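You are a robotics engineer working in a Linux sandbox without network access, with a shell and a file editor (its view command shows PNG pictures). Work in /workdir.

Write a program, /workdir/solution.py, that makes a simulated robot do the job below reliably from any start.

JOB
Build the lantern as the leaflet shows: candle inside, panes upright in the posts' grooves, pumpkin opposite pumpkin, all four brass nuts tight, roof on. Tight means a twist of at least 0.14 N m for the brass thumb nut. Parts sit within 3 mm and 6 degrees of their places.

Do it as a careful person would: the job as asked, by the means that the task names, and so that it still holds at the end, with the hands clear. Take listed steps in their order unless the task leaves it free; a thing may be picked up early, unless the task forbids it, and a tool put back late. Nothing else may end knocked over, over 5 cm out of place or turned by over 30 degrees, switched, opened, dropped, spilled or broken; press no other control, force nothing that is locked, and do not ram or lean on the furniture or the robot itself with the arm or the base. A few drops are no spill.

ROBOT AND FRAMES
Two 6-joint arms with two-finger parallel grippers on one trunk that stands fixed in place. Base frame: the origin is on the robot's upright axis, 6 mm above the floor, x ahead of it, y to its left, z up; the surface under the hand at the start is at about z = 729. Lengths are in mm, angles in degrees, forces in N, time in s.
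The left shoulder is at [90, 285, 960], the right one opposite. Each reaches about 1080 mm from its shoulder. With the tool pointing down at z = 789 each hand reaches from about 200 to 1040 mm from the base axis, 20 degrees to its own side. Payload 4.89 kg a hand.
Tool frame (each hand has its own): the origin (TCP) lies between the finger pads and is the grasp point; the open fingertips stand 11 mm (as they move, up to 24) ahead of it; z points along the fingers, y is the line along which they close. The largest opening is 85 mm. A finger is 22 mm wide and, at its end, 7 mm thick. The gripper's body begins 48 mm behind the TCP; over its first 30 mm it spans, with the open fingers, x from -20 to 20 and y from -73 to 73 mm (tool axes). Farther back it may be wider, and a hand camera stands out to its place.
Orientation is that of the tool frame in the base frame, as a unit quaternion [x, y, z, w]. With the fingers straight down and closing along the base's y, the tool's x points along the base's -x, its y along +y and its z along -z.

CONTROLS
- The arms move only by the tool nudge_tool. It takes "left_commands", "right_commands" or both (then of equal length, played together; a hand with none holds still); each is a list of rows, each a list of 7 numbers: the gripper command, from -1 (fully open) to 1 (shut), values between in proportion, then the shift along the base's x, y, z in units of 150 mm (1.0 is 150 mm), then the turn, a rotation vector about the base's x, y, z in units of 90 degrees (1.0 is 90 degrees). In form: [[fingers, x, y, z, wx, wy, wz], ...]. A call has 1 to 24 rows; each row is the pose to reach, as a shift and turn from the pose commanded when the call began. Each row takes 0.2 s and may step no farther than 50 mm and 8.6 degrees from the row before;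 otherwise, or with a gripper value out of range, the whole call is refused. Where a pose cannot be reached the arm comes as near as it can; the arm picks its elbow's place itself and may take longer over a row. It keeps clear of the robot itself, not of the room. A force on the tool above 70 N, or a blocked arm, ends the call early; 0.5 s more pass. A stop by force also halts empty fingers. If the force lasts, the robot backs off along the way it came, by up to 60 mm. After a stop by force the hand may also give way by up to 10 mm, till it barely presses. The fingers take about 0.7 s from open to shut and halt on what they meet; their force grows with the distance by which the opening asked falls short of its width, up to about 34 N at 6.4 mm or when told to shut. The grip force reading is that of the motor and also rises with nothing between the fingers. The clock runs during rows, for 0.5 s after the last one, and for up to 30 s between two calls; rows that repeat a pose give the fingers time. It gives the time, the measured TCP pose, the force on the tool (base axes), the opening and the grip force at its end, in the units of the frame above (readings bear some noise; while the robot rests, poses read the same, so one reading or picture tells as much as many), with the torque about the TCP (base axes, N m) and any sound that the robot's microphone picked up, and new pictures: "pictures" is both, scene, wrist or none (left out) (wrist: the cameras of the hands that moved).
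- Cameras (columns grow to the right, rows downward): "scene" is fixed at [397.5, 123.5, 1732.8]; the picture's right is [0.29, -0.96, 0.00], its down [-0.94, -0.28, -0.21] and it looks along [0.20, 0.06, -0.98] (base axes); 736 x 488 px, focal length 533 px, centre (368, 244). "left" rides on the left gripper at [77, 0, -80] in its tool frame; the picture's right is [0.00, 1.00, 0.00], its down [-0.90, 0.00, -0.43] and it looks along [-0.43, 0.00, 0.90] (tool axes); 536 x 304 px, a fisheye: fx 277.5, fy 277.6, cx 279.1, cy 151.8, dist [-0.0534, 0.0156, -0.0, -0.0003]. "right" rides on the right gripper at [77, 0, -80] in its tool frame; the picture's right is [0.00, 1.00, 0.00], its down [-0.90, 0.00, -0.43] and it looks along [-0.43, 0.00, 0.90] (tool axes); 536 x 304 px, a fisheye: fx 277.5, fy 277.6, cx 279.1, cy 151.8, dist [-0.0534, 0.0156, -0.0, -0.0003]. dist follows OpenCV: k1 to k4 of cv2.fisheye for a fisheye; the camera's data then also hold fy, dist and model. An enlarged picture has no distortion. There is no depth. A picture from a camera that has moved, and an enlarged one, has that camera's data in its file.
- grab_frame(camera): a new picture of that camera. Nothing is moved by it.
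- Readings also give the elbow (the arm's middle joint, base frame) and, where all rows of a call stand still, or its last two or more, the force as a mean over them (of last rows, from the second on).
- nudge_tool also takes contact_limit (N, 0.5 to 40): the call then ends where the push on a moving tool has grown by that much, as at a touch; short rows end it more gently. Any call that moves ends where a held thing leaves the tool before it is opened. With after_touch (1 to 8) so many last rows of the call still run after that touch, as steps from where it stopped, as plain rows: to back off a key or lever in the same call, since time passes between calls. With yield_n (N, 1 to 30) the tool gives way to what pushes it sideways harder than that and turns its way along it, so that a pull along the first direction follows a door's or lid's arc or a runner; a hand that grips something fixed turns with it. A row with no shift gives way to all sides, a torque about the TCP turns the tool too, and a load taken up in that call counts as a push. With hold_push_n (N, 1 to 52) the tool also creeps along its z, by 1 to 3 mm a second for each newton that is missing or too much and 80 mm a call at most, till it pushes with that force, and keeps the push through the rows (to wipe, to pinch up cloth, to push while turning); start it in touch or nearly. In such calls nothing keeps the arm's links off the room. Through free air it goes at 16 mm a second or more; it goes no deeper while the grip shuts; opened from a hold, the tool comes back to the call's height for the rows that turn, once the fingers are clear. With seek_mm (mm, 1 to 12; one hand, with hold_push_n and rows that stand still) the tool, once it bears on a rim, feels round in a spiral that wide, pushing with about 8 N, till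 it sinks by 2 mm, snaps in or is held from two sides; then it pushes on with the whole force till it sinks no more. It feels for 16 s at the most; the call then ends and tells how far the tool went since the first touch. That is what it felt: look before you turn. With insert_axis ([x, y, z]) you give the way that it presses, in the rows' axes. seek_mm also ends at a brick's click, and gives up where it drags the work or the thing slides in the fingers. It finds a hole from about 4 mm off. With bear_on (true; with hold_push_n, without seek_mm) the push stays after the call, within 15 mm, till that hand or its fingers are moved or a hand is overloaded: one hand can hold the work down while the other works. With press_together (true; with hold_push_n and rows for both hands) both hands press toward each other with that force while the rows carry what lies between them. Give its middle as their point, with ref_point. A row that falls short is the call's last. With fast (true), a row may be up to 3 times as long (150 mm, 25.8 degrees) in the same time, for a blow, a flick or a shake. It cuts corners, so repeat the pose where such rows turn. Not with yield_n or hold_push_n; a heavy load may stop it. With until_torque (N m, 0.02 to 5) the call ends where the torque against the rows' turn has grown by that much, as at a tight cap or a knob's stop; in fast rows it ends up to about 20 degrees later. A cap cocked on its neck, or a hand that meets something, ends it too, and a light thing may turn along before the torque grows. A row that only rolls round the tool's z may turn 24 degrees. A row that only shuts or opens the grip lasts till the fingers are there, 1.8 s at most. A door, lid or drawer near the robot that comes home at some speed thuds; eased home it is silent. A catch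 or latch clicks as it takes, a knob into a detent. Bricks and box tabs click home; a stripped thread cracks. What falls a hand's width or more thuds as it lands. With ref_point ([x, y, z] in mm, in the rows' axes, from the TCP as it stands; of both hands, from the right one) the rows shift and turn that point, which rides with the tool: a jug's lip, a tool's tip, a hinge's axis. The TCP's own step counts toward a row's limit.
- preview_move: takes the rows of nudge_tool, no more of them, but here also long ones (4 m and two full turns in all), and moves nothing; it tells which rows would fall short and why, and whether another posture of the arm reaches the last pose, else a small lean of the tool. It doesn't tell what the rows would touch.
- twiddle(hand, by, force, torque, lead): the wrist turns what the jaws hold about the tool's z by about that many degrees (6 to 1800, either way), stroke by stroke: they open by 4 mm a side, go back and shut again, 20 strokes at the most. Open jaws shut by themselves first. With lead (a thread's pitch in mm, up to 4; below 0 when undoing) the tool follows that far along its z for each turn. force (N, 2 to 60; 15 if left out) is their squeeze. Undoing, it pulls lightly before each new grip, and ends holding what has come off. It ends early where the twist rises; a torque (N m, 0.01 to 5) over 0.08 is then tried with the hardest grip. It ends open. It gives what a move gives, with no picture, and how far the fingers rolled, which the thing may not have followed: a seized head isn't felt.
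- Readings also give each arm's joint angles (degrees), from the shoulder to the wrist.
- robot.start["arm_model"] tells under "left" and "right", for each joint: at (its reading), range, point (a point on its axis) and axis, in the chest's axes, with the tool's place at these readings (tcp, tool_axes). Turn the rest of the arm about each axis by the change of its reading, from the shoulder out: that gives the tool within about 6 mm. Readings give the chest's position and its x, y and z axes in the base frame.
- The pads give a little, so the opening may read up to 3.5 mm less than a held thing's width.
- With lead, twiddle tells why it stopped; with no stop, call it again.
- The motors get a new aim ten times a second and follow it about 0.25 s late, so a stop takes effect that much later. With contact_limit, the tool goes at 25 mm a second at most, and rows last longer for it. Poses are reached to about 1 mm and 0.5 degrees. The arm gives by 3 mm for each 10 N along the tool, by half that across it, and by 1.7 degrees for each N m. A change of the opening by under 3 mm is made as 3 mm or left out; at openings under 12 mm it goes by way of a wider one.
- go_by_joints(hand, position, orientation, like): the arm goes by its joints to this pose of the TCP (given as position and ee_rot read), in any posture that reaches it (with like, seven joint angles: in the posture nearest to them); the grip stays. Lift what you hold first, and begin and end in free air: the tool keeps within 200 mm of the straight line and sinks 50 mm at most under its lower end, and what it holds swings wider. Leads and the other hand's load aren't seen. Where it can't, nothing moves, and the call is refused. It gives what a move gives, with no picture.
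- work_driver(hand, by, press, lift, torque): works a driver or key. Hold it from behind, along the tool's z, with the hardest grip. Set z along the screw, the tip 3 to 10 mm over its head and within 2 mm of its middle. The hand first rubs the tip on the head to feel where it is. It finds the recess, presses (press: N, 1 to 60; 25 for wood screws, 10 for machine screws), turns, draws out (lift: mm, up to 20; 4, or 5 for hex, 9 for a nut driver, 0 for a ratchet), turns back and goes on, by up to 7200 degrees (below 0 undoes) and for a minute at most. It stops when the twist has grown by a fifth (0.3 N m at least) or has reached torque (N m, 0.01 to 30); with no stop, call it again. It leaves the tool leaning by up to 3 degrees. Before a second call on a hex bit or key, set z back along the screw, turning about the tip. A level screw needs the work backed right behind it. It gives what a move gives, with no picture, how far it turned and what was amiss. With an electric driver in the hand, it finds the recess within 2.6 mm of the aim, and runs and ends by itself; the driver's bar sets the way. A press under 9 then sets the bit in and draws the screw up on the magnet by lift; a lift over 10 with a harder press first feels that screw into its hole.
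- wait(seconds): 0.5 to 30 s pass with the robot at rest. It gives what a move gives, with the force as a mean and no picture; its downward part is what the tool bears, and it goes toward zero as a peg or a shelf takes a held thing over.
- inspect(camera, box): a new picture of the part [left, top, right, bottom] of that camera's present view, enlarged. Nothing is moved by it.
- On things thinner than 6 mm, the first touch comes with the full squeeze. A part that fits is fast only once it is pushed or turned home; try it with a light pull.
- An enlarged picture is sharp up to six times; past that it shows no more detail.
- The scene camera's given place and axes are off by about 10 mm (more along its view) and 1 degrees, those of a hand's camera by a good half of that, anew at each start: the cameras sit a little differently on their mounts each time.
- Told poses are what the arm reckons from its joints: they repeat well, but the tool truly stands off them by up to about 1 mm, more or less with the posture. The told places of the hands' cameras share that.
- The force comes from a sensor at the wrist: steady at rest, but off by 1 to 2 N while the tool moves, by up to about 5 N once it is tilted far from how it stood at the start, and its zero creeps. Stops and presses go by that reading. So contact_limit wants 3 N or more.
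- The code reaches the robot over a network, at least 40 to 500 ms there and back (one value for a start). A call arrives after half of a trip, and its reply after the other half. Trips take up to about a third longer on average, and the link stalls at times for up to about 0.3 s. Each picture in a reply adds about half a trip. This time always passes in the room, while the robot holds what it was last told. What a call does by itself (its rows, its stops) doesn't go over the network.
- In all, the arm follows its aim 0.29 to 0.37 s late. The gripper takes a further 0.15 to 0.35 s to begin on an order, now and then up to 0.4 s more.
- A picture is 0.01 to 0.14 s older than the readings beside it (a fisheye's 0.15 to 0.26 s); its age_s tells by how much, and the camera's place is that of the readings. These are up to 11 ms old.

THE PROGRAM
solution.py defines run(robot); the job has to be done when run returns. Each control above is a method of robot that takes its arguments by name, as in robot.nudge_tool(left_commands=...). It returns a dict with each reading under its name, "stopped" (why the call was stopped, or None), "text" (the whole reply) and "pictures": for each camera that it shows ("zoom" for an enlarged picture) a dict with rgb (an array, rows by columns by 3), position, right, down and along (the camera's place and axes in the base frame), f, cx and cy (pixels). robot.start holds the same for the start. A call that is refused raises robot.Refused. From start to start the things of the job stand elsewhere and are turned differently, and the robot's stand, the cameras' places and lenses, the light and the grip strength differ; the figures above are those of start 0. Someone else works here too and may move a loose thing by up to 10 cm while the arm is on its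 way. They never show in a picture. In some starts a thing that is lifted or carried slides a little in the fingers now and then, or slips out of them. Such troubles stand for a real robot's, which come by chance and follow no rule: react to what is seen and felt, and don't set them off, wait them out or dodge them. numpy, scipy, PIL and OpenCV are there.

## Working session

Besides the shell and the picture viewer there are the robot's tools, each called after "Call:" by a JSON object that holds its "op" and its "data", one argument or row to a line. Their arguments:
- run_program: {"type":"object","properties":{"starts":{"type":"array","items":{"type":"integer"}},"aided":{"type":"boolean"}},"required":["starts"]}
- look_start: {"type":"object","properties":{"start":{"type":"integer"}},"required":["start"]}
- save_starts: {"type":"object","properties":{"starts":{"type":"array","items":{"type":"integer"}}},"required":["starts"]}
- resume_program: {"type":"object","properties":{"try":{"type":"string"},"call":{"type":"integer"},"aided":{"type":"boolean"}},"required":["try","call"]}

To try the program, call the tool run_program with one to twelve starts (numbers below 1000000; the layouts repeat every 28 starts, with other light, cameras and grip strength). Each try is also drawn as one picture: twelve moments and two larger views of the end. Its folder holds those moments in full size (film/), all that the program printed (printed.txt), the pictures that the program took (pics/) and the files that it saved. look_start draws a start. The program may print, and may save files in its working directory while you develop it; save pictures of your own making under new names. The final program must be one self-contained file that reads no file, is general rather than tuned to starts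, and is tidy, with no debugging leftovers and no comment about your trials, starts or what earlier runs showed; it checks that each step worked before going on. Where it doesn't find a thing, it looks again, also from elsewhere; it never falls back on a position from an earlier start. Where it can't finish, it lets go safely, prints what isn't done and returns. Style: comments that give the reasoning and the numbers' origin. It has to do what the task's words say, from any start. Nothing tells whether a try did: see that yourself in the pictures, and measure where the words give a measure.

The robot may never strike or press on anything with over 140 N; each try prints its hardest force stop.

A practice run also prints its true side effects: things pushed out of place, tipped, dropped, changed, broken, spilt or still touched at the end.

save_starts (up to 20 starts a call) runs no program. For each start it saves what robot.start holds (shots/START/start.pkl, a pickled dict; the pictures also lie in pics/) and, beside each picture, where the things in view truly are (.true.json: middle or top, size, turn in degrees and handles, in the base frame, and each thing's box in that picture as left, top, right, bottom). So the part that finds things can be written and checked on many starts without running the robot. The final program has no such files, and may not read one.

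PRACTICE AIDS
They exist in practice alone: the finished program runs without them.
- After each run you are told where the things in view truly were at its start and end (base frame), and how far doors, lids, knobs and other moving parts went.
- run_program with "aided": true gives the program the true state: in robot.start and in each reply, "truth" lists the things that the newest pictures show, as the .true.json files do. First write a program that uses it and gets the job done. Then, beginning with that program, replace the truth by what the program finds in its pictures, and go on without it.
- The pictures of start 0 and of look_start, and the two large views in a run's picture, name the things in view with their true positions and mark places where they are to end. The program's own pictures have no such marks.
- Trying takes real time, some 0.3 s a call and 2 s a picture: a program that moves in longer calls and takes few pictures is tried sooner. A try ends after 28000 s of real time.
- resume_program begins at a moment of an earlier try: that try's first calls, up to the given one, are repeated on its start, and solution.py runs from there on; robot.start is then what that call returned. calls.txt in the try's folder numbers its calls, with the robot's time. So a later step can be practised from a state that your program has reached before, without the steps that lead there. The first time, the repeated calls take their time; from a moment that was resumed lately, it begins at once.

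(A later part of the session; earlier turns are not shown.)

```bash
cd /workdir && sed -n 1,420p src/40_job.py
```

```text
# ---------------------------------------------------------------- the job

# Heights over the table.
SWEEP = 285.0   # the TCP for wide pictures; the leaflet leans back out of its way
LOOK = 220.0    # the TCP for a first close picture
CRUISE = 180.0  # the TCP of an empty hand: its tips clear the finished lantern
CARRY = 155.0   # the foot of a carried part: 20 over the nuts
SWEEP_ROWS = (430.0, 590.0, 750.0)  # each picture shows some 300 mm of the table's depth

TOUCH = 4.0   # N; the force reads up to 2 N off while the arm moves
SEATED = 2.0  # seats are felt within 1 mm of their height; the lowest edge is 3 mm over one


class Hunch:
    """Odds on how far beside its measured place an opening truly is, as the tries tell them."""

    PLAY = 0.65
    OFFSETS = np.moveaxis(np.mgrid[-30:31, -30:31], 0, -1) / 10

    def __init__(self, middle, doubt):
        self.odds = (1 + (norm(self.OFFSETS - middle, axis=2) / doubt) ** 2 / 3) ** -3

    def caught_at(self, offset):
        self.odds *= 1 - 0.9 * np.exp(-(norm(self.OFFSETS - offset, axis=2) / self.PLAY) ** 4)

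    def best_try(self):
        chances = ndimage.gaussian_filter(self.odds, 4.0)  # the play and the arm's scatter together
        return self.OFFSETS.reshape(-1, 2)[chances.argmax()]


class Job:
    def __init__(self, robot):
        self.robot = robot
        self.left, self.right = Hand(robot, "left"), Hand(robot, "right")
        self.hand = self.right
        self.table = 735.0   # the stated height, till the camera has measured it
        self.chart = None    # the last sweep
        self.loose = []      # what it suggests is on the table, likeliest first
        self.lantern = None  # the base with all that is built on it
        self.built = []      # (shape, seat)
        self.open_seats = {shape: list(seats) for shape, seats in STEPS.items()}

    # -- getting about

    def over(self, place, height):
        return raised(place, self.table + height - place[2, 3])

    def travel(self, place, rest=1):
        """Up, across and down."""
        hand = self.hand
        height = max(CRUISE, hand.aim[2, 3] - self.table, place[2, 3] - self.table)
        hand.go(self.over(hand.aim, height), self.over(place, height), place, step=30 if hand.load else ROW_MM, rest=rest)

    def park(self):
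        """Out to the hand's own side, where the other arm can pass."""
        aside = 30 if self.hand is self.left else -180
        self.travel(self.over(tool_pose(self.hand.shoulder + [300, aside, 0], 0), SWEEP + 80), rest=0)

    def use(self, hand):
        if hand is not self.hand:
            self.park()
            self.hand = hand

    def hand_for(self, point):
        for hand in (self.left, self.right):
            if hand.reaches(self.over(tool_pose(point, 0), LOOK)):
                return hand
        return None

    def around(self, thing):
        return [other for other in (*self.loose, self.lantern)
                if other is not thing and other and norm(other.middle - thing.middle) < 250]

    def blockers(self, thing):
        """What may hide a part of it; a false hint in its very place must not."""
        return [other for other in self.around(thing)
                if other.distance(thing.middle) > 0 and thing.distance(other.middle) > 0]

    # -- finding things

    def sweep(self, attempt=0):
        """Wide pictures from a grid between the places where the hands started; later attempts shift it."""
        hand, views = self.hand, []
        columns = np.linspace(self.left.home[1, 3], self.right.home[1, 3] - 60, 4 + attempt % 2)
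        for x in np.array(SWEEP_ROWS) - (0, 80, 40)[attempt % 3]:
            for y in columns:
                self.travel(hand.nearest_station(tool_pose((x, y, self.table + SWEEP), 0)), rest=2)
                views.append(hand.wide_view())
            columns = columns[::-1]
        self.chart = TableMap(views, self.table)

    def hints(self, shape):
        """Places where the last sweep shows the shape's colours, likeliest first."""
        found = []
        for rest, sections in RESTS[shape]:
            for score, place in self.chart.candidates(shape, rest, sections):
                thing = Thing(shape, place)
                if self.lantern and shape is not BASE:
                    offset = apply(inv(self.lantern.place), thing.middle)[:2]
                    if abs(offset).max() < 62:
                        continue
                    score -= max(0, norm(offset) - 400) / 1000  # another kit lies on the next table
                if self.hand_for(thing.middle):
                    found.append((score, thing))
        return [thing for _, thing in sorted(found, key=lambda entry: -entry[0])]

    def take_stock(self):
        self.loose = self.hints(RACK)[:2]
        for shape, seats in self.open_seats.items():
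            self.loose += self.hints(shape)[:len(seats) - (self.hand.load is shape)]

    def look_at(self, thing):
        """Goes to see it closely, but no farther out than the sweep went: a hint may be the leaflet's print."""
        x, y, _ = thing.middle
        z = self.table + (SWEEP if self.hand.load else LOOK)
        self.travel(self.hand.nearest_station(tool_pose((min(x - 40, SWEEP_ROWS[-1]), y, z), 0)))

    def find_lantern(self):
        shape = self.lantern.shape if self.lantern else BASE
        doubt = ON_TABLE if self.hand.calibrated else (8, 8, 15, 1, 1, 5)
        for attempt in range(3):
            self.sweep(attempt)
            for hint in self.hints(BASE)[:4]:
                if self.hand_for(hint.middle) is not self.hand:
                    continue
                thing = Thing(shape, hint.place)
                self.look_at(thing)
                view = self.hand.close_view(thing.corners, 30)
                heights = (0,) if self.hand.calibrated else (-14, 0, 14)
                quality, thing.place = max((recognise(view, Thing(shape, raised(hint.place, height)), 28, all_turns(shape), doubt, view.held)
                                            for height in heights), key=lambda entry: entry[0])
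                self.note("lantern?", quality, untwist(thing.place))
                if quality > 0.55:
                    self.lantern = thing
                    return
        raise Setback("the lantern's base is not to be seen")

    def calibrate(self, thing):
        """Finds how the camera sits on the hand, from pictures of one thing taken from all round.

        Turning the hand tells the camera's sideways place, leaning it the camera's height, and
        changing the distance and stepping aside tell its direction.
        """
        hand, views, places = self.hand, [], []
        stations = [(280, 0, 0, 0), (250, -70, 0, 0), (300, -130, 0, 0), (330, -60, 25, 0), (300, 0, 0, 120),
                    (420, 0, 0, 0), (300, 0, -15, 0), (330, 0, 30, 0), (300, 0, 0, -120), (330, 60, 25, 0),
                    (300, 130, 0, 0), (250, 70, 0, 0), (220, 0, 0, 0)]
        for distance, yaw, lean, aside in stations:
            tool = turn(z=yaw) @ turn(y=-lean) @ FINGERS_DOWN
            tool[:3, 3] = thing.place[:3, 3] + BASE.middle - apply(tool @ hand.mount, [-aside, 0, distance])
            # Small parts may lie beside the leaflet, where the camera must not swing outward.
            if not hand.reaches(tool) or (abs(yaw) > 90 and thing is not self.lantern):
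                continue
            hand.go(tool, rest=2)
            view = hand.close_view(thing.corners, 20)
            quality, place = recognise(view, thing, 20, [0], (8, 8, 15, 1, 1, 0.5))
            if quality > 0.5:
                views.append(view)
                places.append(place)
                thing.place = place
        if len(views) < 6:
            raise Setback(f"the {thing.shape.name} was lost from sight while the camera was calibrated")
        hand.mount_error, thing.place = solve_mount(views, places, thing.shape)
        hand.calibrated = True
        self.note("calibrated", len(views), untwist(hand.mount_error), untwist(thing.place))

    def prepare(self):
        self.use(self.left)
        self.find_lantern()
        self.calibrate(self.lantern)
        self.table = self.lantern.place[2, 3]
        self.chart = TableMap(self.chart.views, self.table)
        self.take_stock()

    def confirm(self, thing):
        """Looks closely whether a hint is that part, and measures it."""
        self.use(self.hand_for(thing.middle) or self.hand)
        span, doubt = (14, ON_TABLE) if self.hand.calibrated else (26, (8, 8, 15, 1, 1, 5))
        self.look_at(thing)
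        view, blockers = self.hand.close_view(thing.corners, span + 6), self.blockers(thing)
        quality, place = recognise(view, thing, span, all_turns(thing.shape), doubt, blockers)
        share = colour_share(view, Thing(thing.shape, place), blockers)
        self.note(thing.shape.name + "?", quality, share, untwist(place))
        if quality < 0.55 or share < 0.35:
            return False
        thing.place = match_grooves(view, place) if thing.shape is POST else place
        if not self.hand.calibrated:
            self.calibrate(thing)
        return True

    def find(self, shape):
        def elbow_room(thing):  # one close neighbour leaves a way to grip it, two may not
            return min(70, sorted([norm(other.middle - thing.middle) for other in self.around(thing)] + [70, 70])[1])

        for attempt in range(4):
            known = sorted((thing for thing in self.loose if thing.shape is shape), key=elbow_room, reverse=True)
            if attempt == 0:
                hints = known[:1]  # if that one is gone, others may have moved too
            else:
                hints = known + self.hints(shape)[len(known):len(known) + 2 * attempt]
            for thing in hints:
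                confirmed = self.confirm(thing)
                self.loose = [thing] * confirmed + [other for other in self.loose if other is not thing]
                if confirmed:
                    return thing
            if attempt < 3:
                self.use(self.left)
                self.sweep(attempt)
                self.take_stock()
        raise Setback(f"no {shape.name} is to be seen")

    def measure_lantern(self, *newcomers):
        """It stands loose on the table, and gives way to every part that goes in."""
        view = self.hand.close_view(self.lantern.corners)
        blockers, doubt = [*self.blockers(self.lantern), *view.held, *newcomers], (4, 4, 0.02, 0.005, 0.005, 3)
        for span, turns in ((4, [0]), (20, np.arange(-21, 22, 1.5))):
            quality, place = recognise(view, self.lantern, span, turns, doubt, blockers)
            self.note("  lantern", quality, untwist(inv(self.lantern.place) @ place)[[0, 1, 5]])
            if quality > 0.42:
                self.lantern.place = place
                return view
        return None

    # -- handling parts

    def awkwardness(self, place, opening, obstacles):
        """What speaks against a pose of the hand: little room, or a camera that is turned away
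        from the robot, all the more at the back of the table, where the leaflet stands."""
        if not (self.hand.reaches(place) and self.hand.reaches(self.over(place, LOOK + 20), spare=5)):
            return np.inf
        turned = (self.hand.coordinates(place)[3] / 90) ** 2 * (1 + max(0, place[0, 3] - 700) / 25)
        return turned + max(0, 12 - clearance(place, opening, obstacles)) ** 2 / 8

    def best_way(self, thing, grasp, targets):
        """The awkwardness and the number of the target to which that grasp brings the thing best."""
        obstacles = [other for other in (*self.loose, self.lantern) if other is not thing]
        return min((self.awkwardness(target @ grasp, HANDLING[thing.shape].opening, obstacles), number)
                   for number, target in enumerate(targets))

    def choose_grasp(self, thing, targets):
        """The least awkward grasp that brings the thing to one of the targets, if there is any."""
        handling = HANDLING[thing.shape]
        picks = sorted(((self.awkwardness(thing.place @ grasp, handling.opening, self.blockers(thing)), grasp)
                        for grasp in handling.grasps), key=lambda option: option[0])
        cost, grasp = min(((cost + self.best_way(thing, grasp, targets)[0], grasp) for cost, grasp in picks[:4]),
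                          key=lambda option: option[0])
        self.note("  cost", cost)
        return grasp if np.isfinite(cost) else None

    def pick(self, thing, grasp):
        hand, shape = self.hand, thing.shape
        handling = HANDLING[shape]
        hand.opening = handling.opening
        self.travel(self.over(thing.place @ grasp, thing.corners[:, 2].max() - self.table + 35))
        # Someone may have moved it meanwhile; from here it is also measured best.
        quality, place = recognise(hand.close_view(thing.corners), thing, 2, [0], ON_TABLE, self.blockers(thing))
        change, thing.place = untwist(inv(thing.place) @ place), place
        self.note("  again", quality, change)
        if quality < 0.5 or (shape.period and norm(change[3:]) > 10):
            raise Setback(f"the {shape.name} is not as it was seen")
        if not shape.period:
            thing.place = place @ turn(z=-change[5])
        if hand.play(hand.path(hand.aim, raised(thing.place @ grasp, 3), step=10), contact_limit=TOUCH):
            raise Setback(f"the fingers touched something on their way to the {shape.name}")
        hand.settle(thing.place @ grasp, np.zeros(3), tolerance=0.6)
        grip = inv(hand.tool) @ thing.place
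        hand.set_fingers(0)
        self.note("  gripped", hand.width, untwist(grip @ grasp))
        if abs(hand.width - handling.width) > 2.5:
            raise Setback(f"the jaws read {hand.width} mm, which is not the {shape.name}")
        # The pads centre it and square it up between them.
        hand.grip = twist(untwist(grip @ grasp) * [1, 0, 1, 0, 1, 0]) @ inv(grasp)
        hand.load, hand.source = shape, thing.place
        self.loose.remove(thing)
        hand.go(raised(hand.aim, 25), step=8)
        hand.go(raised(hand.aim, self.table + CARRY - 25 - thing.corners[:, 2].min()), step=25)

    def holds(self):
        return self.hand.load and self.hand.width > HANDLING[self.hand.load].width - 3

    def measure_load(self):
        """Checks that the part is still held, and measures how."""
        hand, shape = self.hand, self.hand.load
        if not self.holds():
            raise Setback(f"the {shape.name} has slipped out")
        view = hand.close_view(apply(hand.tool @ hand.grip, shape.corners), 14)
        pads = view.tool @ PADS
        _, place = recognise(view, *view.held, 1, [0], AS_GRIPPED, frame=pads)
        quality, slid = recognise(view, Thing(shape, place), 10, [0], SLID, frame=pads)
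        best, turned = recognise(view, Thing(shape, slid), 10, np.arange(-15, 15.1, 1.5), TURNED, frame=pads)
        slide, swing = (untwist(inv(pads) @ other @ inv(place) @ pads) for other in (slid, turned))
        self.note("  load", untwist(inv(view.tool) @ place @ inv(hand.grip)), quality, slide[[0, 1, 5]], best, swing[[0, 1, 5]], hand.width)
        if max(quality, best) < 0.45:
            raise Setback(f"the {shape.name} has turned in the fingers")
        # One picture alone tells depth and lean only to about 0.7 mm and 0.6 degrees.
        if abs(swing[5]) > 1.5 and best > quality + 0.03:
            place = turned
        elif abs(slide[1]) > LEAST_SLIDE:
            place = slid
        else:
            place = view.tool @ raised(inv(view.tool) @ place, (hand.grip - inv(view.tool) @ place)[2, 3])
        hand.grip = inv(view.tool) @ place

    def measure_slide(self):
        """A part that seems to stop short may only have slid down in the fingers."""
        hand = self.hand
        view = hand.close_view(apply(hand.tool @ hand.grip, hand.load.corners), 14)
        (part,) = view.held
        fits = [fit(view, Thing(part.shape, raised(part.place, -slide)), (0.1, 3, 0.1, 0.1, 0.3, 0.02),
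                    [self.lantern], view.tool @ PADS) for slide in np.arange(0, 10, 1.5)]
        quality, place = max(fits, key=lambda entry: entry[0])
        slide = (part.place - place)[2, 3]
        self.note("  slide", quality, slide)
        if quality > 0.5 and slide > LEAST_SLIDE:
            hand.grip = inv(view.tool) @ raised(part.place, -slide)

    def carry(self, target):
        self.travel(self.over(target, CARRY) @ inv(self.hand.grip))

    def lower(self, target, catches, doubt=0.5, tries=8):
        """Feels the held part straight down onto the target; tells whether it got there.

        Where it catches on an edge, it is lifted and tried a little to the side, since sliding it
        would drag the lantern along.
        """
        hand, offset, lean = self.hand, np.zeros(2), pose()
        middle, pivot = hand.load.middle, pose(*hand.load.middle)

        def tool_at(height):
            return pose(*offset, height) @ target @ pivot @ lean @ inv(hand.grip @ pivot)

        hunch, lowest = Hunch(offset, doubt), max(catches, default=3)
        start = lowest + 4
        while tries:
            hand.settle(tool_at(start), hand.grip[:3, 3])
            heights = [start]
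            while heights[-1] > -4:  # a stop takes 0.3 s, so it goes at 5 mm/s near every edge
                gap = min(heights[-1] - edge for edge in (*catches, 0) if heights[-1] - edge > -4)
                heights.append(heights[-1] - np.clip(gap - 4, 1, 25))
            hand.play([tool_at(height) for height in heights[1:]], contact_limit=TOUCH)
            if not self.holds():  # the next picture tells where it has gone
                return True
            if apply(hand.tool @ hand.grip - target, middle)[2] > SEATED:
                self.measure_slide()
            *beside, height = (hand.tool @ hand.grip - target)[:3, 3]
            self.note("  lowered", offset, np.array(beside), height, untwist(inv(target) @ hand.tool @ hand.grip)[3:])
            if height < SEATED:
                return height > -3.3  # else it has met nothing
            if height < lowest - 5:  # it has passed an edge, so this offset was about right
                hunch, lowest, tries = Hunch(beside, 0.6), height, tries + 3
            if hand.load is POST and height < 10:
                # Its rod steers a leaning post onto the socket's rim, but not toward the corners.
                lean = QUARTERS[tries % 4] @ turn(0.8, 0.8) @ inv(QUARTERS[tries % 4])
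            else:
                hunch.caught_at(beside)
                offset = hunch.best_try()
            start, tries = height + 2.5, tries - 1
            hand.go(raised(hand.aim, 4))
        return False

    def let_go(self):
        hand = self.hand
        hand.set_fingers(min(WIDE_OPEN, hand.width + 11) if hand.opening == 0 else hand.opening)
        hand.load = None
        hand.go(self.over(hand.aim, max(CRUISE + 20, hand.aim[2, 3] - self.table)), step=20)
        hand.opening = WIDE_OPEN

    def free_spot(self, thing):
        """A bare place near the thing that both this hand and the left one reach."""
        radius = norm(thing.shape.corners[:, :2], axis=1).max()
        others = [other for other in (*self.loose, self.lantern) if other is not thing]
        taken = np.vstack([other.skin[::5, :2] for other in others])
        spots = []
        for spot, room in self.chart.bare_spots():
            above = self.over(tool_pose((*spot, 0), 0), LOOK)
            if (room > radius and taken[:, 0].min() < spot[0] < self.lantern.middle[0] + 30
                    and norm(spot - self.lantern.middle[:2]) < 350
                    and self.left.reaches(above, spare=60) and self.hand.reaches(above, spare=60)):
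                room = min(room, norm(taken - spot, axis=1).min(), radius + 70)
                spots.append((room - 0.05 * norm(spot - thing.middle[:2]), *spot))
        if not spots:
            raise Setback(f"there is no room to set the {thing.shape.name} down")
        return max(spots)[1:]

    def bring_near(self, thing):
        """The right hand sets a part down within the left one's reach."""
        spot = self.free_spot(thing)
        targets = [pose(*spot, self.table, yaw_of(thing.place) + change) for change in (0, -30, 30)]
        grasp = self.choose_grasp(thing, targets)
        if grasp is None:
            raise Setback(f"the {thing.shape.name} is out of reach")
        self.pick(thing, grasp)
        self.set_down(targets[self.best_way(thing, grasp, targets)[1]])

    def set_down(self, target):
        shape = self.hand.load
        self.carry(target)
        self.measure_load()
        self.lower(target, [RACK_TOP - RACK_FLOOR] * (shape in PANES))
        self.loose.insert(0, Thing(shape, target))
        self.let_go()

    # -- building

    def opening_for(self, shape, seat, view):
        """Where a part has to go in: panes follow their two posts, the roof the frame."""
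        guide = POST if shape in PANES else FRAME if shape is ROOF else None
        parts = [Thing(built, self.lantern.place @ place) for built, place in self.built]
        target, ends, shifts = self.lantern.place @ seat, [], []
        for part in parts:
            if part.shape is guide and norm((part.middle - target[:3, 3])[:2]) < 50:
                blockers = [other for other in parts if other is not part] + view.held + [Thing(BASE, self.lantern.place)]
                quality, place = fit(view, part, (0.5, 0.5, 0.05, 0.4, 0.4, 1.5), blockers)
                shifts.append(apply(place - part.place, 2 * guide.middle)[:2].clip(-1, 1) * (quality > 0.5))
        self.note("  guides", *shifts)
        return pose(*np.mean(shifts, axis=0)) @ target if shifts else target

    def ways_in(self, shape):
        """Every open seat for that part, in each of the turns that it may have: (number, seat)."""
        return [(number, way) for number, seat in enumerate(self.open_seats[shape]) for way in equivalents(shape, seat)]
```

```bash
cd /workdir && sed -n 420,561p src/40_job.py; cat dev/build.sh dev/rec.py dev/hooks.py tmp/full.py tmp/stats.py; cat dev/sub.py dev/calls.py dev/show.py dev/digest.py dev/util.py
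```

```text
        return [(number, way) for number, seat in enumerate(self.open_seats[shape]) for way in equivalents(shape, seat)]

    def insert(self):
        """Brings the held part to a seat and lets go of it. Gives the seat's number and place."""
        hand, shape = self.hand, self.hand.load
        ways, catches = self.ways_in(shape), np.array(HANDLING[shape].catches)
        stop = THREAD_START * (shape is NUT)
        for doubt, tries in ((0.5, 6), (0.7, 8), (1.0, 12)):
            cost, choice = self.best_way(Thing(shape, pose()), inv(hand.grip), [self.lantern.place @ way for _, way in ways])
            if not np.isfinite(cost):
                break
            number, seat = ways[choice]
            self.carry(self.lantern.place @ seat)
            self.measure_load()
            view = self.measure_lantern()
            if not view:
                self.find_lantern()
                self.take_stock()
            elif self.lower(raised(self.opening_for(shape, seat, view), stop), catches - stop, doubt, tries):
                if shape is NUT and self.holds() and self.screw_down() < TIGHT:
                    print("a nut is not tight")
                self.let_go()
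                return number, seat
            else:
                hand.go(self.over(hand.aim @ hand.grip, CARRY) @ inv(hand.grip), step=10)
        raise Setback(f"the {shape.name} does not go in")

    def screw_down(self):
        """Runs the held nut down its rod and tightens it. Gives the twist that it got.

        The lantern would turn along before the nut is tight, so the hand presses it onto the
        table meanwhile: the arm's give makes 3 N of each mm.
        """
        hand = self.hand
        nut = (hand.tool @ hand.grip)[:3, 3]
        # A first turn about the nut's own axis catches the thread, however it sits in the fingers.
        hand.go(*[pose(*nut, -angle) @ pose(*-nut) @ hand.aim for angle in (20, 40, 60)])
        hand.load = None
        gap, heading = THREAD_START - PITCH / 6, hand.heading(nut)
        lowest = self.table + FRAME_TOP + HANDLING[NUT].grasps[0][2, 3] + 1
        slack, twists, felt = [], [0.0, 0.0], []

        def tool_at(roll, press=0.0):
            return tool_pose((*nut[:2], lowest + max(gap, 0) - press), heading + roll)

        def rolled():
            return hand.coordinates(hand.aim)[3] - heading

        def roll_to(end, opening, press=0.0, step=ROLL_DEGREES, **options):
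            hand.opening, start = opening, tool_at(rolled(), press)
            return hand.play([hand.aim, hand.aim, start, *hand.path(start, tool_at(end, press), step_degrees=step)], **options)

        def wind_back(limit):
            """Goes back by whole flats of the nut, as near to that roll as they allow."""
            roll_to(limit - (limit - rolled()) % NUT.period, HANDLING[NUT].opening)
            slack.append(hand.torque[2])

        for _ in range(12):  # 7 strokes would do
            wind_back(166)
            start = rolled()
            # Noise alone reaches 0.05 N m. A stop comes 0.3 s late, so the last strokes are slow.
            stopped = roll_to(-150, 0, 1.5, ROLL_DEGREES if gap > 1 else ROW_DEGREES, until_torque=0.1)
            gap -= PITCH * (start - rolled()) / 360
            self.note("  stroke", gap, bool(stopped), hand.torque[2], hand.force, hand.width)
            if abs(hand.width - HANDLING[NUT].width) > 2.5:
                raise Setback("the nut has come off its rod")
            # The stop has undone it a little. It is tightened in steps of about 0.06 N m; if the
            # pads slide over the corners twice before that is done, a quick swing takes it farther.
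            for swing in (0, 0, 68, 68) if stopped else ():
                wind_back(20)
                for step in (swing, 7, 7, 7, 7, 7, 7):
                    roll_to(rolled() - step, 0, 3.5)
                    twists = sorted([*twists, hand.torque[2] - np.mean(slack[-6:])])
                    felt.append(hand.torque[2] - np.mean(slack[-6:]))
                    if twists[-2] > 1.35 * TIGHT:  # the highest reading may be noise
                        self.note("  twist", np.array(felt), hand.force, hand.width)
                        return twists[-2]
                self.note("  twist", np.array(felt), hand.force, hand.width); felt = []
                if twists[-1] < 0.7 * TIGHT:  # not on the frame yet
                    break
            if twists[-2] > 0.8 * TIGHT:
                break
        return twists[-2]

    def check(self, shape, seat):
        """Looks whether the part sits where it should; gives its turn on the base."""
        for aside in (0, 80, -80):
            self.look_at(Thing(BASE, pose(y=aside) @ self.lantern.place))
            part = Thing(shape, self.lantern.place @ seat)
            if not self.measure_lantern(part):
                self.find_lantern()
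            part.place = self.lantern.place @ seat
            view = self.hand.close_view(part.corners)
            turns = all_turns(shape) if shape is NUT else [0]
            quality, place = recognise(view, part, 2, turns, (0.7, 0.7, 0.3, 0.5, 0.5, 3), [self.lantern])
            share = colour_share(view, Thing(shape, place), [self.lantern])
            off = inv(part.place) @ place
            self.note("  sits", quality, share, untwist(off), self.hand.reading["clock"])
            if quality > max(0.45, 0.8 - share) and norm(apply(off, shape.middle) - shape.middle) < 3 and tilt_of(off) < 6:
                return yaw_of(seat @ off)
        raise Setback(f"the {shape.name} is not on its seat")

    def add_part(self, shape):
        thing, grasp = self.find(shape), None
        if self.hand is self.left:
            grasp = self.choose_grasp(thing, [self.lantern.place @ way for _, way in self.ways_in(shape)])
        if grasp is None:
            self.bring_near(thing)
            return
        self.pick(thing, grasp)
        number, seat = self.insert()
        yaw = self.check(shape, seat)
        del self.open_seats[shape][number]
        self.built.append((shape, pose(*seat[:3, 3], yaw) if shape is NUT else seat))
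        self.lantern.shape = Shape("lantern", period=360)
        for part in ((BASE, pose()), *self.built):
            self.lantern.shape.include(*part)

    def recover(self):
        """Empties the hand after a setback; a part that is still held goes back where it came from."""
        if self.holds():
            self.set_down(self.hand.source)
        else:
            self.let_go()

    def build(self):
        if not self.left.calibrated:
            self.prepare()
        for shape, seats in self.open_seats.items():
            setbacks = 0
            while seats:
                self.checkpoint()
                try:
                    self.add_part(shape)
                except Setback as setback:
                    print(f"{shape.name}: {setback}")
                    setbacks += 1
                    self.recover()
                    if setbacks > 1:
                        raise
        self.park()

#!/bin/bash
# usage: build.sh [extra files]  -> solution.py ; lib.py is the plain library
cd /workdir; cat src/*.py > dev/lib.py; cat src/*.py "$@" > solution.py; python3 -m py_compile solution.py

import pickle as _pickle, sys as _sys
class Rec:
    """dev only: records each call and reply"""
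    def __init__(s,robot,keep_rgb=False):
        s._r=robot; s.start=robot.start; s.Refused=robot.Refused; s._f=open('log.pkl','wb'); s.n=0; s.keep=keep_rgb; s.tag=None
        s._dump('start',{},robot.start)
    def _dump(s,name,kw,r):
        import cv2
        r=dict(r); pics={}
        for c,p in (r.get('pictures') or {}).items():
            p=dict(p); p['rgb']=cv2.imencode('.png',p['rgb'])[1]; pics[c]=p
        r['pictures']=pics
        _pickle.dump((s.n,name,kw,r,s.tag),s._f); s._f.flush()
    def __getattr__(s,name):
        fn=getattr(s._r,name)
        def call(**kw):
            r=fn(**kw); s.n+=1; s.last=r; s._dump(name,kw,r); return r
        return call

np.set_printoptions(precision=2,suppress=True,linewidth=200,formatter={'float':lambda x:f'{x:.2f}'})
SHAPES={s.name:s for s in (BASE,POST,PUMPKIN,LEAF,CANDLE,FRAME,ROOF,NUT,RACK)}
import builtins as _b
_notes=open('notes.txt','w'); _short=[]
def _note(self,*a):
    _b.print(self.robot.n,*[f'{x:.2f}' if isinstance(x,(float,np.floating)) else x for x in a],file=_notes,flush=True)
Job.note=_note
def print(*a):
    _b.print('!!',*a,file=_notes,flush=True); _b.print(*[str(x)[:150] for x in a])
def _checkpoint(job):
    st=dict(table=job.table,loose=[(t.shape.name,t.place) for t in job.loose],lantern=job.lantern.place,built=[(s.name,p) for s,p in job.built],
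        seats={s.name:v for s,v in job.open_seats.items()},hand=job.hand.side,
        hands={h.side:{k:v for k,v in h.__dict__.items() if k not in('robot','load')} for h in(job.left,job.right)},
        views=[(dict(v.picture,rgb=cv2.imencode('.png',v.picture['rgb'])[1]),v.hand.side) for v in job.chart.views] if getattr(job,'_saved',None) is not job.chart else job._savedn)
    if isinstance(st['views'],list): job._saved,job._savedn=job.chart,job.robot.n
    for h in st['hands'].values(): h.pop('lens'); h['reading']={k:v for k,v in h['reading'].items() if k!='pictures'}
    with open('states.pkl','ab') as f: _pickle.dump((job.robot.n,st),f)
    job.note('checkpoint')
Job.checkpoint=_checkpoint
def resumed_job(robot,run,call):
    """a Job as it was at that checkpoint of an earlier try"""
    robot.start=_pickle.load(open(f'/workdir/runs/{run}/log.pkl','rb'))[3]
    for p in robot.start['pictures'].values(): p['rgb']=cv2.imdecode(p['rgb'],1)
    job=Job(Rec(robot)); S={}
    with open(f'/workdir/runs/{run}/states.pkl','rb') as f:
        while f.peek(1): n,s=_pickle.load(f); S[n]=s
    st=S[call]; job.table=st['table']; job.loose=[Thing(SHAPES[n],p) for n,p in st['loose']]; job.built=[(SHAPES[n],p) for n,p in st['built']]
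    job.lantern=Thing(Shape('lantern'),st['lantern'])
    for part in ((BASE,pose()),*job.built): job.lantern.shape.include(*part)
    job.open_seats={SHAPES[n]:v for n,v in st['seats'].items()}; job.hand=getattr(job,st['hand'])
    for side,d in st['hands'].items(): getattr(job,side).__dict__.update(d)
    V=st['views'] if isinstance(st['views'],list) else S[st['views']]['views']
    V=[View(dict(p,rgb=cv2.imdecode(p['rgb'],1)),getattr(job,side)) for p,side in V]
    for v in V: v.opening=85
    job.chart=TableMap(V,job.table)
    return job
_recognise=recognise
def recognise(view,thing,*a,**k):
    q,p=_recognise(view,thing,*a,**k)
    with open('fits.pkl','ab') as f: _pickle.dump((view.hand.robot.n,thing.shape.name,thing.place,p,q,view.hand.mount_error),f)
    return q,p
def run(robot):
    try: Job(Rec(robot)).build()
    except Setback as e: print('GAVE UP',e)
_screw,_check=Job.screw_down,Job.check
def screw_down(job):
    if len(job.open_seats[NUT])==4: return _screw(job)
    hand=job.hand; nut=(hand.tool@hand.grip)[:3,3]
    hand.go(*[pose(*nut,-angle)@pose(*-nut)@hand.aim for angle in (20,40,60)]); return 1
def check(job,shape,seat):
    return _check(job,shape,raised(seat,4.6) if shape is NUT and len(job.open_seats[NUT])<4 else seat)
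Job.screw_down,Job.check=screw_down,check
_recover=Job.recover
def recover(job):
    _recover(job); job.nrec=getattr(job,'nrec',0)+1
Job.recover=recover
_find=Job.find
def find(job,shape):
    """dataset: close views of parts that have fallen over"""
    T=[t for t in job.robot.grab_frame(camera='scene')['truth'] if t['tilt']>10] if getattr(job,'nrec',0) else []
    if T:
        job.use(job.left); job.sweep(); job.robot.tag='odd'
        for t in T:
            print('ODD',t['name'],t['centre'],t['tilt']); c=np.array(t['centre'])
            for dx,dy in((-40,0),(-20,110),(70,0),(-20,-110)):
                job.travel(job.hand.nearest_station(tool_pose((min(c[0]+dx,750),c[1]+dy,job.table+LOOK),0))); job.hand.close_view(c+at_height(rectangle(130),0))
        raise SystemExit
    return _find(job,shape)
Job.find=find
def run(robot):
    job=Job(Rec(robot))
    try: job.build()
    except SystemExit: pass
    except Setback as e:
        print('GAVE UP',e); job.robot.grab_frame(camera='scene')
def sub(f,a,b,n=1):
    import glob
    f=glob.glob(f'/workdir/src/*{f}*')[0] if '/' not in f else f
    s=open(f).read(); assert a in s,(f,a); open(f,'w').write(s.replace(a,b,n))
def between(f,a,b,new):
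    import glob
    f=glob.glob(f'/workdir/src/*{f}*')[0] if '/' not in f else f
    s=open(f).read(); i=s.index(a); j=s.index(b,i+1) if b else len(s); open(f,'w').write(s[:i]+new+s[j:])
"""calls.py run start from to"""
import sys; sys.path.insert(0,'/workdir/dev')
from util import *
L=load(sys.argv[1],False,sys.argv[2])
for n,name,kw,r,_ in L[int(sys.argv[3]):int(sys.argv[4])+1]:
    if 'left_position' not in r: print(n,name); continue
    h='right' if 'right_commands' in kw else 'left'
    e=(Rotation.from_quat(r[h+'_ee_rot'])*Rotation.from_rotvec([0,180,0],degrees=True).inv()).as_euler('zyx',degrees=True)
    print(n,len(kw.get(h+'_commands',[])),'c'*('contact_limit' in kw)+'t'*('until_torque' in kw),*r[h+'_position'],'|',*e.round(1),'|F',*r[h+'_ft_force'],'|T',*r[h+'_ft_torque'],'|w',r[h+'_width'],r[h+'_grasp_force'],(r['stopped'] or '')[11:62].replace('(left hand)',''),*(r[h+'_joint angles'] if len(sys.argv)>5 else []))
"""show.py run start scale cols calls... : pictures with the logged fits"""
import sys,os; sys.path.insert(0,'/workdir/dev')
from util import *
SH={s.name:s for s in (BASE,POST,PUMPKIN,LEAF,CANDLE,FRAME,ROOF,NUT,RACK)}; SH['lantern']=BASE
def fits(run,start):
    fn=glob.glob(f'/workdir/runs/{int(run):03d}_start{start}/fits.pkl'); out=[]
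    if fn:
        with open(fn[0],'rb') as f:
            while f.peek(1): out.append(pickle.load(f))
    return out
if __name__=='__main__':
    run,start,scale,cols=sys.argv[1:5]; V={v.n:v for v in logviews(run,start)}; F={f[0]:f for f in fits(run,start)}; ims=[]
    for a in sys.argv[5:]:
        n=abs(int(a)); v=V[n]; im=v.picture['rgb'][...,::-1].copy()
        if n in F and int(a)>0:
            _,name,before,place,q,err=F[n]; v.hand.mount_error=err; im=draw(v,[Thing(SH[name],place)])
        cv2.putText(im,str(n),(5,25),0,.8,(0,0,255),2); ims.append(im)
    cv2.imwrite('/workdir/tmp/m1.png',montage(ims,int(cols),float(scale)))
"""digest.py run [start]: one line per part"""
import sys,glob,re
for fn in sorted(glob.glob(f'/workdir/runs/{int(sys.argv[1]):03d}_start{sys.argv[2] if len(sys.argv)>2 else "*"}/notes.txt')):
    print('==',fn.split('/')[-2]); line=''
    for l in open(fn):
        w=l.replace('[',' ').replace(']',' ').split()
        if l.startswith('!!'): line+=' !!'+l[2:].strip()[:70]; continue
        if len(w)<2: continue
        k=w[1]
        if k=='checkpoint': print(line); line=w[0]
        elif '?' in l: a,b=l.split('?'); b=b.split(); line+=f' {a.split(None,1)[1].split()[0]}?{b[0][1:]}'+(f'/{b[1][1:]}' if '[' not in b[1] else '')
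        elif k=='again': line+=f' ag{w[2][1:]}' if float(w[2])<.75 or max(abs(float(x)) for x in w[3:5])>1 else ''
        elif k=='load': f=[float(x) for x in w[2:]]; line+=f' TURN(q{f[6]}|q{f[10]} {f[11]} {f[12]} {f[13]})' if abs(f[13])>1.3 and f[10]>f[6]+.03 else f' SLID(q{f[6]} {f[7]} {f[8]})' if abs(f[8])>1.4 else f' L{f[6]}' if f[6]<.6 else ' L'
        elif k=='slide': line+=f' s({w[2][1:]} {w[3]})' if float(w[3])>1 or float(w[2])<.5 else ''
        elif k=='stroke': line+=f' gap{w[2]}' if w[3]=='True' else ''
        elif k=='lantern': line+=f' lan{w[2][1:]}({w[3]} {w[4]} {w[5]})' if float(w[2])<.52 or max(abs(float(x)) for x in w[3:6])>2.5 else ''
        elif k=='lowered': line+=f' v{float(w[6]):.0f}'
        elif k=='sits': f=[float(x) for x in w[2:]]; line+=f' sits{w[2][1:]}/{w[3]}'+(f'({f[2]} {f[3]} {f[4]})' if max(map(abs,f[2:5]))>2 else '')
        elif k=='seated': line+=f' gap{w[2]}'
        elif k=='twist': line+=' tw'+l[l.index('['):l.index(']')+1].replace('0.','.')
        elif k=='calibrated': line+=' '+l.split(None,1)[1].strip()
        elif k not in('cost','gripped','guides'): line+=' <'+l.split(None,1)[1].strip()[:60]+'>'
    print(line)
import sys,json,pickle,glob; sys.path.insert(0,'/workdir/dev')
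from load import load
from montage import montage
import lib
from lib import *
np.set_printoptions(precision=2,suppress=True,linewidth=190)
NAMES={'lantern base':BASE,'grooved post':POST,'pumpkin pane':PUMPKIN,'leaf pane':LEAF,'battery candle':CANDLE,'lantern frame':FRAME,'lantern roof':ROOF,'brass thumb nut':NUT}
def thing(t):
    s=NAMES[t['name']]; return Thing(s,pose(*t['centre'][:2],t['foot_top_z'][0],t['yaw']+22.5*(s is NUT)))
def truth(s):
    seen={}
    for c in ['scene','left','right']:
        for t in json.load(open(f'/workdir/shots/{s%28}/pics/000_{c}.true.json'))['things']: seen[(t['name'],tuple(t['centre']))]=t
    T=[thing(t) for t in seen.values()]
    P=[t for t in T if t.shape in PANES]
    T.append(Thing(RACK,pose(*(np.mean([p.place[:3,3] for p in P],0)-[0,0,6]),yaw_of(P[0].place))))
    return T
class Fake:
    def __init__(s,start): s.start=start
def logviews(run,start,tags=None):
    L=load(run,True,start); r=Fake(L[0][3]); H={h:Hand(r,h) for h in('left','right')}; out=[]
    for n,name,kw,rep,tag in L[1:]:
        if 'left_position' in rep:
            for h in H.values(): h.reading=rep
        if name in('inspect','grab_frame') and kw['camera']!='scene':
            v=H[kw['camera']].view(list(rep['pictures'].values())[0]); v.n=n; v.tag=tag
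            if tags is None or tag in tags: out.append(v)
    return out
def startviews(s):
    st=pickle.load(open(f'/workdir/shots/{s}/start.pkl','rb'))
    return [View(st['pictures'][h],Hand(Fake(st),h)) for h in('left','right')]
def draw(v,things,im=None,col=(255,0,0),blockers=()):
    im=v.picture['rgb'][...,::-1].copy() if im is None else im
    eye=v.camera[:3,3]
    for t in things:
        P=apply(t.place,t.shape.edges(apply(inv(t.place),eye))[0]); ok=~t.hides(P,eye)&~v.gripper.hides(P,eye)
        for b in blockers: ok&=~b.hides(P,eye)
        for u in v.pixels(P[ok]):
            if abs(u).max()<2000: cv2.circle(im,tuple(int(round(a*16)) for a in u),13,col,-1,cv2.LINE_AA,4)
    return im
```

```bash
cd /workdir && ls runs | tr '\n' ' '; echo; cat runs/020_start6/notes.txt | sed -n 1,70p | cut -c1-220
```

```text
003_start13 004_start13 005_start22 006_start2 006_start22 007_start22 008_start0 008_start1 008_start12 008_start3 008_start5 008_start6 009_start0 010_start0 011_start0 012_start0 013_start0 014_start12 015_start0 015_start13 016_start1 016_start2 016_start3 016_start4 017_start3 018_start3 019_start4 020_start10 020_start11 020_start12 020_start14 020_start15 020_start16 020_start17 020_start5 020_start6 020_start7 020_start8 020_start9 
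27 lantern? 0.87 [474.16 -160.38 731.75 -0.00 0.33 13.39]
49 calibrated 11 [-1.02 4.87 -6.97 -0.47 0.03 -0.23] [477.93 -161.08 740.81 0.00 0.00 13.64]
49 checkpoint
51 candle? 0.82 0.76 [597.53 -202.71 740.62 0.01 -0.02 2.23]
51   cost 0.06
53   again 0.85 [0.07 0.28 0.56 -0.00 -0.01 10.01]
56   gripped 37.10 [0.30 0.16 -0.61 0.02 -0.14 -0.21]
60   load [-0.13 -0.29 0.09 -0.15 0.00 -0.03] 0.73 [-0.12 0.18 -0.00] 0.75 [-0.13 0.21 -0.15] 37.10
61   lantern 0.80 [-0.00 -0.02 0.09]
61   guides
66   lowered [0.00 0.00] [0.36 -0.25] -0.23 [-0.05 -0.13 0.20]
70   lantern 0.86 [0.19 -0.04 -0.06]
71   sits 0.64 0.29 [1.23 -0.15 0.19 0.39 -1.27 -0.56] 108.30
71 checkpoint
73 post? 0.94 0.83 [662.49 270.24 740.21 0.03 0.03 -61.81]
73   cost 0.29
75   again 0.95 [-0.72 -0.03 1.04 -0.02 -0.04 0.13]
78   gripped 20.00 [-0.02 0.16 -0.32 0.13 -0.08 -0.20]
82   load [-0.02 -0.10 -0.12 0.14 0.00 0.12] 0.87 [0.14 -0.17 0.00] 0.86 [0.19 -0.24 0.03] 20.00
83   lantern 0.78 [-0.01 0.08 -0.16]
83   guides
87   slide 0.81 -0.18
87   lowered [0.00 0.00] [0.80 -0.09] 2.93 [0.19 -0.16 0.06]
93   slide 0.81 -0.16
93   lowered [0.00 0.00] [-0.78 0.42] 3.34 [-0.52 0.73 0.06]
97   slide 0.82 -0.17
97   lowered [0.00 0.00] [0.39 0.66] 3.25 [1.00 0.90 0.06]
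103   slide 0.80 -0.18
103   lowered [0.00 0.00] [0.52 -0.31] 2.94 [0.69 -0.79 0.06]
107   slide 0.81 -0.19
107   lowered [0.00 0.00] [-0.06 -0.69] 3.05 [-0.73 -1.09 0.06]
113   slide 0.83 -0.19
113   lowered [0.00 0.00] [-1.02 0.14] 3.24 [-0.73 0.87 0.17]
120   slide 0.83 -0.19
120   lowered [0.00 0.00] [0.68 0.95] 3.14 [0.85 0.57 0.17]
124   slide 0.80 -0.18
124   lowered [0.00 0.00] [1.03 -0.41] 3.25 [1.02 -0.95 0.17]
131   slide 0.79 -0.14
131   lowered [0.00 0.00] [-0.52 -0.90] 3.34 [-0.69 -0.75 0.17]
135   load [0.05 0.01 -0.12 0.03 0.01 0.05] 0.86 [0.15 -0.18 0.00] 0.86 [0.17 -0.20 0.01] 20.00
136   lantern 0.75 [-0.45 0.19 0.14]
136   guides
142   slide 0.80 -0.12
142   lowered [0.00 0.00] [0.69 0.47] 3.13 [0.19 -0.07 -0.02]
149   slide 0.79 -0.10
149   lowered [0.00 0.00] [0.88 -0.79] 3.34 [0.71 -0.59 -0.02]
153   slide 0.79 -0.13
153   lowered [0.00 0.00] [-0.42 -1.11] 3.04 [-0.70 -0.77 -0.02]
160   slide 0.82 -0.16
160   lowered [0.00 0.00] [-1.38 0.21] 3.14 [-0.85 0.86 0.10]
164   slide 0.81 -0.15
164   lowered [0.00 0.00] [-0.08 0.43] 3.34 [0.88 0.88 0.09]
171   slide 0.80 -0.13
171   lowered [0.00 0.00] [1.61 -0.35] 3.34 [0.94 -0.62 0.09]
177   slide 0.80 -0.16
177   lowered [0.00 0.00] [-0.22 -1.02] 3.04 [-0.61 -1.02 -0.13]
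182   slide 0.82 -0.16
182   lowered [0.00 0.00] [-0.88 0.51] 3.24 [-0.85 0.86 -0.02]
187   slide 0.79 -0.18
187   lowered [0.00 0.00] [-0.17 0.47] 3.14 [0.54 0.92 -0.02]
191   slide 0.79 -0.18
191   lowered [0.00 0.00] [0.65 -0.57] 3.05 [0.91 -0.85 -0.02]
195   slide 0.76 -0.19
195   lowered [0.00 0.00] [-0.52 -1.21] 3.04 [-0.70 -0.77 -0.02]
199   load [0.02 -0.00 -0.13 0.03 0.01 -0.05] 0.86 [0.27 -0.30 -0.00] 0.87 [0.21 -0.23 -0.05] 20.00
200   lantern 0.75 [-0.73 -0.10 0.17]
200   guides
204   lowered [0.00 0.00] [0.46 0.06] 0.22 [0.17 -0.22 -0.14]
208   lantern 0.72 [0.20 -0.08 0.20]
209   sits 0.76 0.56 [-0.03 -0.30 -0.02 -0.29 -0.22 -0.21] 302.50
```

```bash
cd /workdir && python3 dev/calls.py 20 6 83 131 | cut -c1-200; python3 dev/calls.py 20 6 200 206 | cut -c1-200
```

```text
83 inspect
84 3  429.8 -131.3 951.4 | 13.7 -0.1 0.0 |F 0.0 0.2 -0.3 |T -0.02 0.0 0.03 |w 20.0 38.6 
85 24 c 430.1 -131.2 841.8 | 13.7 -0.1 0.0 |F 0.2 0.0 -0.2 |T 0.01 0.03 0.03 |w 20.0 38.4 
86 9 c 430.3 -131.3 840.7 | 13.7 -0.1 0.0 |F 0.9 0.1 0.5 |T -0.03 0.1 0.04 |w 20.0 38.2 row 5 : the force on the tool changed by
87 inspect
88 1  430.2 -131.3 844.8 | 13.7 -0.1 0.0 |F -0.3 0.1 -0.4 |T -0.01 -0.03 0.04 |w 20.0 39.0 
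89 2  430.4 -131.7 843.5 | 13.7 0.8 0.6 |F 0.2 -0.5 -0.4 |T -0.05 0.01 0.03 |w 20.0 38.8 
90 3  430.4 -131.7 843.4 | 13.7 0.8 0.7 |F 0.0 0.2 -0.5 |T -0.04 0.0 0.03 |w 20.0 39.6 
91 3  430.1 -131.7 843.0 | 13.7 0.8 0.7 |F 0.2 0.1 -0.5 |T -0.01 0.04 0.02 |w 20.0 38.7 
92 10 c 430.0 -131.8 841.1 | 13.7 0.8 0.7 |F 0.0 0.9 0.0 |T -0.1 0.02 0.04 |w 20.0 38.7 row 6 : the force on the tool changed by
93 inspect
94 1  430.0 -131.7 845.0 | 13.7 0.8 0.7 |F 0.0 -0.2 -0.9 |T 0.03 0.0 0.01 |w 20.0 39.0 
95 2  429.2 -132.1 843.7 | 13.7 -0.7 1.2 |F 0.6 1.3 0.0 |T -0.1 0.01 0.02 |w 20.0 38.3 
96 10 c 429.1 -132.3 841.0 | 13.7 -0.7 1.2 |F 0.1 0.4 0.9 |T -0.07 0.0 0.03 |w 20.0 38.6 row 6 : the force on the tool changed by
97 inspect
98 1  429.2 -132.2 844.9 | 13.7 -0.7 1.2 |F 0.0 0.4 -0.5 |T -0.02 -0.01 0.01 |w 20.0 39.0 
99 2  428.9 -130.9 843.5 | 13.7 -0.8 -0.5 |F -0.1 0.2 -0.6 |T -0.04 -0.02 0.01 |w 20.0 38.4 
100 3  428.9 -130.9 843.3 | 13.7 -0.8 -0.5 |F 0.1 0.0 -0.5 |T 0.02 0.02 0.02 |w 20.0 38.7 
101 3  429.5 -130.8 843.9 | 13.7 -0.6 -0.5 |F -0.9 -0.4 -0.2 |T -0.05 0.1 0.01 |w 20.0 38.2 
102 10 c 429.1 -130.8 840.7 | 13.7 -0.8 -0.5 |F -0.1 0.0 0.3 |T -0.01 0.01 0.02 |w 20.0 39.0 row 6 : the force on the tool changed by
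103 inspect
104 1  429.3 -130.7 844.8 | 13.7 -0.8 -0.5 |F -0.2 0.1 -0.8 |T -0.01 -0.03 0.03 |w 20.0 38.8 
105 2  430.1 -130.3 843.9 | 13.7 0.7 -1.0 |F -1.1 -0.2 -0.2 |T -0.07 0.02 0.02 |w 20.0 39.2 
106 10 c 430.4 -130.3 840.8 | 13.7 0.6 -1.1 |F -0.4 0.3 0.5 |T -0.02 -0.05 0.02 |w 20.0 38.5 row 6 : the force on the tool changed by
107 inspect
108 1  430.0 -130.1 844.9 | 13.7 0.7 -1.0 |F -0.2 0.3 -0.7 |T -0.03 -0.04 0.02 |w 20.0 38.9 
109 2  430.8 -131.3 843.6 | 13.8 1.0 0.8 |F -0.5 1.6 0.7 |T -0.09 0.0 0.03 |w 20.0 38.9 
110 3  430.1 -132.2 843.2 | 13.8 1.0 0.8 |F -0.3 -0.2 -0.3 |T -0.05 0.02 0.02 |w 20.0 38.9 
111 3  430.1 -132.1 843.7 | 13.8 1.0 0.8 |F 0.3 0.4 -0.5 |T -0.05 0.04 0.02 |w 20.0 39.1 
112 10 c 430.1 -132.2 841.0 | 13.8 1.0 0.8 |F 0.5 0.1 0.0 |T -0.05 0.04 0.05 |w 20.0 38.9 row 6 : the force on the tool changed by
113 inspect
114 1  430.2 -132.1 845.2 | 13.8 1.0 0.8 |F 0.5 0.5 -0.5 |T -0.03 0.07 0.02 |w 20.0 38.8 
115 2  429.5 -132.3 843.9 | 13.8 -0.3 1.0 |F -1.2 0.7 -0.4 |T -0.07 0.23 0.02 |w 20.0 38.9 
116 3  429.3 -132.3 842.9 | 13.8 -0.5 0.9 |F -0.7 0.1 -0.5 |T -0.04 0.01 0.02 |w 20.0 38.3 
117 3  429.6 -131.5 843.6 | 13.8 -0.6 1.0 |F 0.0 0.1 -0.2 |T 0.0 -0.01 0.03 |w 20.0 39.0 
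118 3  429.5 -131.5 843.6 | 13.8 -0.6 0.9 |F 0.1 0.7 -0.5 |T -0.09 0.01 0.03 |w 20.0 38.5 
119 10 c 429.5 -131.5 840.9 | 13.8 -0.6 0.9 |F 0.2 0.6 0.7 |T -0.1 0.03 0.04 |w 20.0 39.0 row 6 : the force on the tool changed by
120 inspect
121 1  429.6 -131.5 845.0 | 13.8 -0.6 0.9 |F -0.1 0.5 -0.9 |T -0.07 -0.02 0.03 |w 20.0 38.9 
122 2  429.0 -130.9 843.4 | 13.8 -1.1 -0.6 |F 0.0 -0.1 -0.5 |T 0.01 0.0 0.02 |w 20.0 38.9 
123 10 c 429.1 -130.8 841.0 | 13.8 -1.1 -0.6 |F 0.6 0.4 0.2 |T -0.05 0.11 0.03 |w 20.0 38.3 row 6 : the force on the tool changed by
124 inspect
125 1  429.2 -130.9 844.9 | 13.8 -1.1 -0.6 |F 0.4 0.5 -1.1 |T -0.05 0.07 0.01 |w 20.0 38.8 
126 2  430.0 -130.2 843.5 | 13.8 0.6 -0.8 |F 0.5 0.4 -0.6 |T -0.05 0.08 0.02 |w 20.0 39.0 
127 3  430.4 -131.0 843.5 | 13.8 0.6 -0.8 |F 0.0 0.4 -1.1 |T 0.0 0.04 0.02 |w 20.0 38.9 
128 3  430.5 -131.0 843.1 | 13.8 0.6 -0.8 |F 0.2 0.6 -0.5 |T -0.07 0.04 0.03 |w 20.0 39.6 
129 3  429.9 -131.2 843.5 | 13.8 0.6 -0.8 |F 0.3 0.3 -0.3 |T -0.03 0.02 0.03 |w 20.0 38.3 
130 10 c 430.0 -131.0 841.1 | 13.8 0.6 -0.8 |F 0.3 0.4 0.8 |T -0.05 0.05 0.02 |w 20.0 38.8 row 6 : the force on the tool changed by
131 inspect
200 inspect
201 3  428.2 -132.0 950.9 | 13.8 -0.1 0.0 |F 0.0 0.7 -0.3 |T -0.09 0.0 0.03 |w 20.0 38.9 
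202 3  428.2 -131.9 950.8 | 13.8 -0.1 0.0 |F 0.3 0.5 0.2 |T -0.06 0.04 0.03 |w 20.0 38.9 
203 24 c 428.6 -131.7 842.1 | 13.8 -0.1 0.0 |F 0.4 0.6 -0.5 |T -0.08 0.05 0.03 |w 20.0 38.3 
204 9 c 428.7 -131.5 838.0 | 13.8 -0.1 0.0 |F 0.6 0.2 0.5 |T -0.02 0.1 0.04 |w 20.0 39.0 row 8 : the force on the tool changed by
205 3  428.7 -131.5 838.0 | 13.8 -0.1 0.0 |F 0.1 0.0 0.0 |T 0.01 0.02 0.04 |w 30.7 0.0 
206 6  428.6 -131.5 940.7 | 13.8 -0.1 0.0 |F 0.3 -0.1 -0.2 |T 0.02 0.05 0.0 |w 30.7 0.0 
```

```bash
cd /workdir && python3 dev/show.py 20 6 1 3 -83 -87 -93 -97 -131 -209
```

```text
(no output)
```

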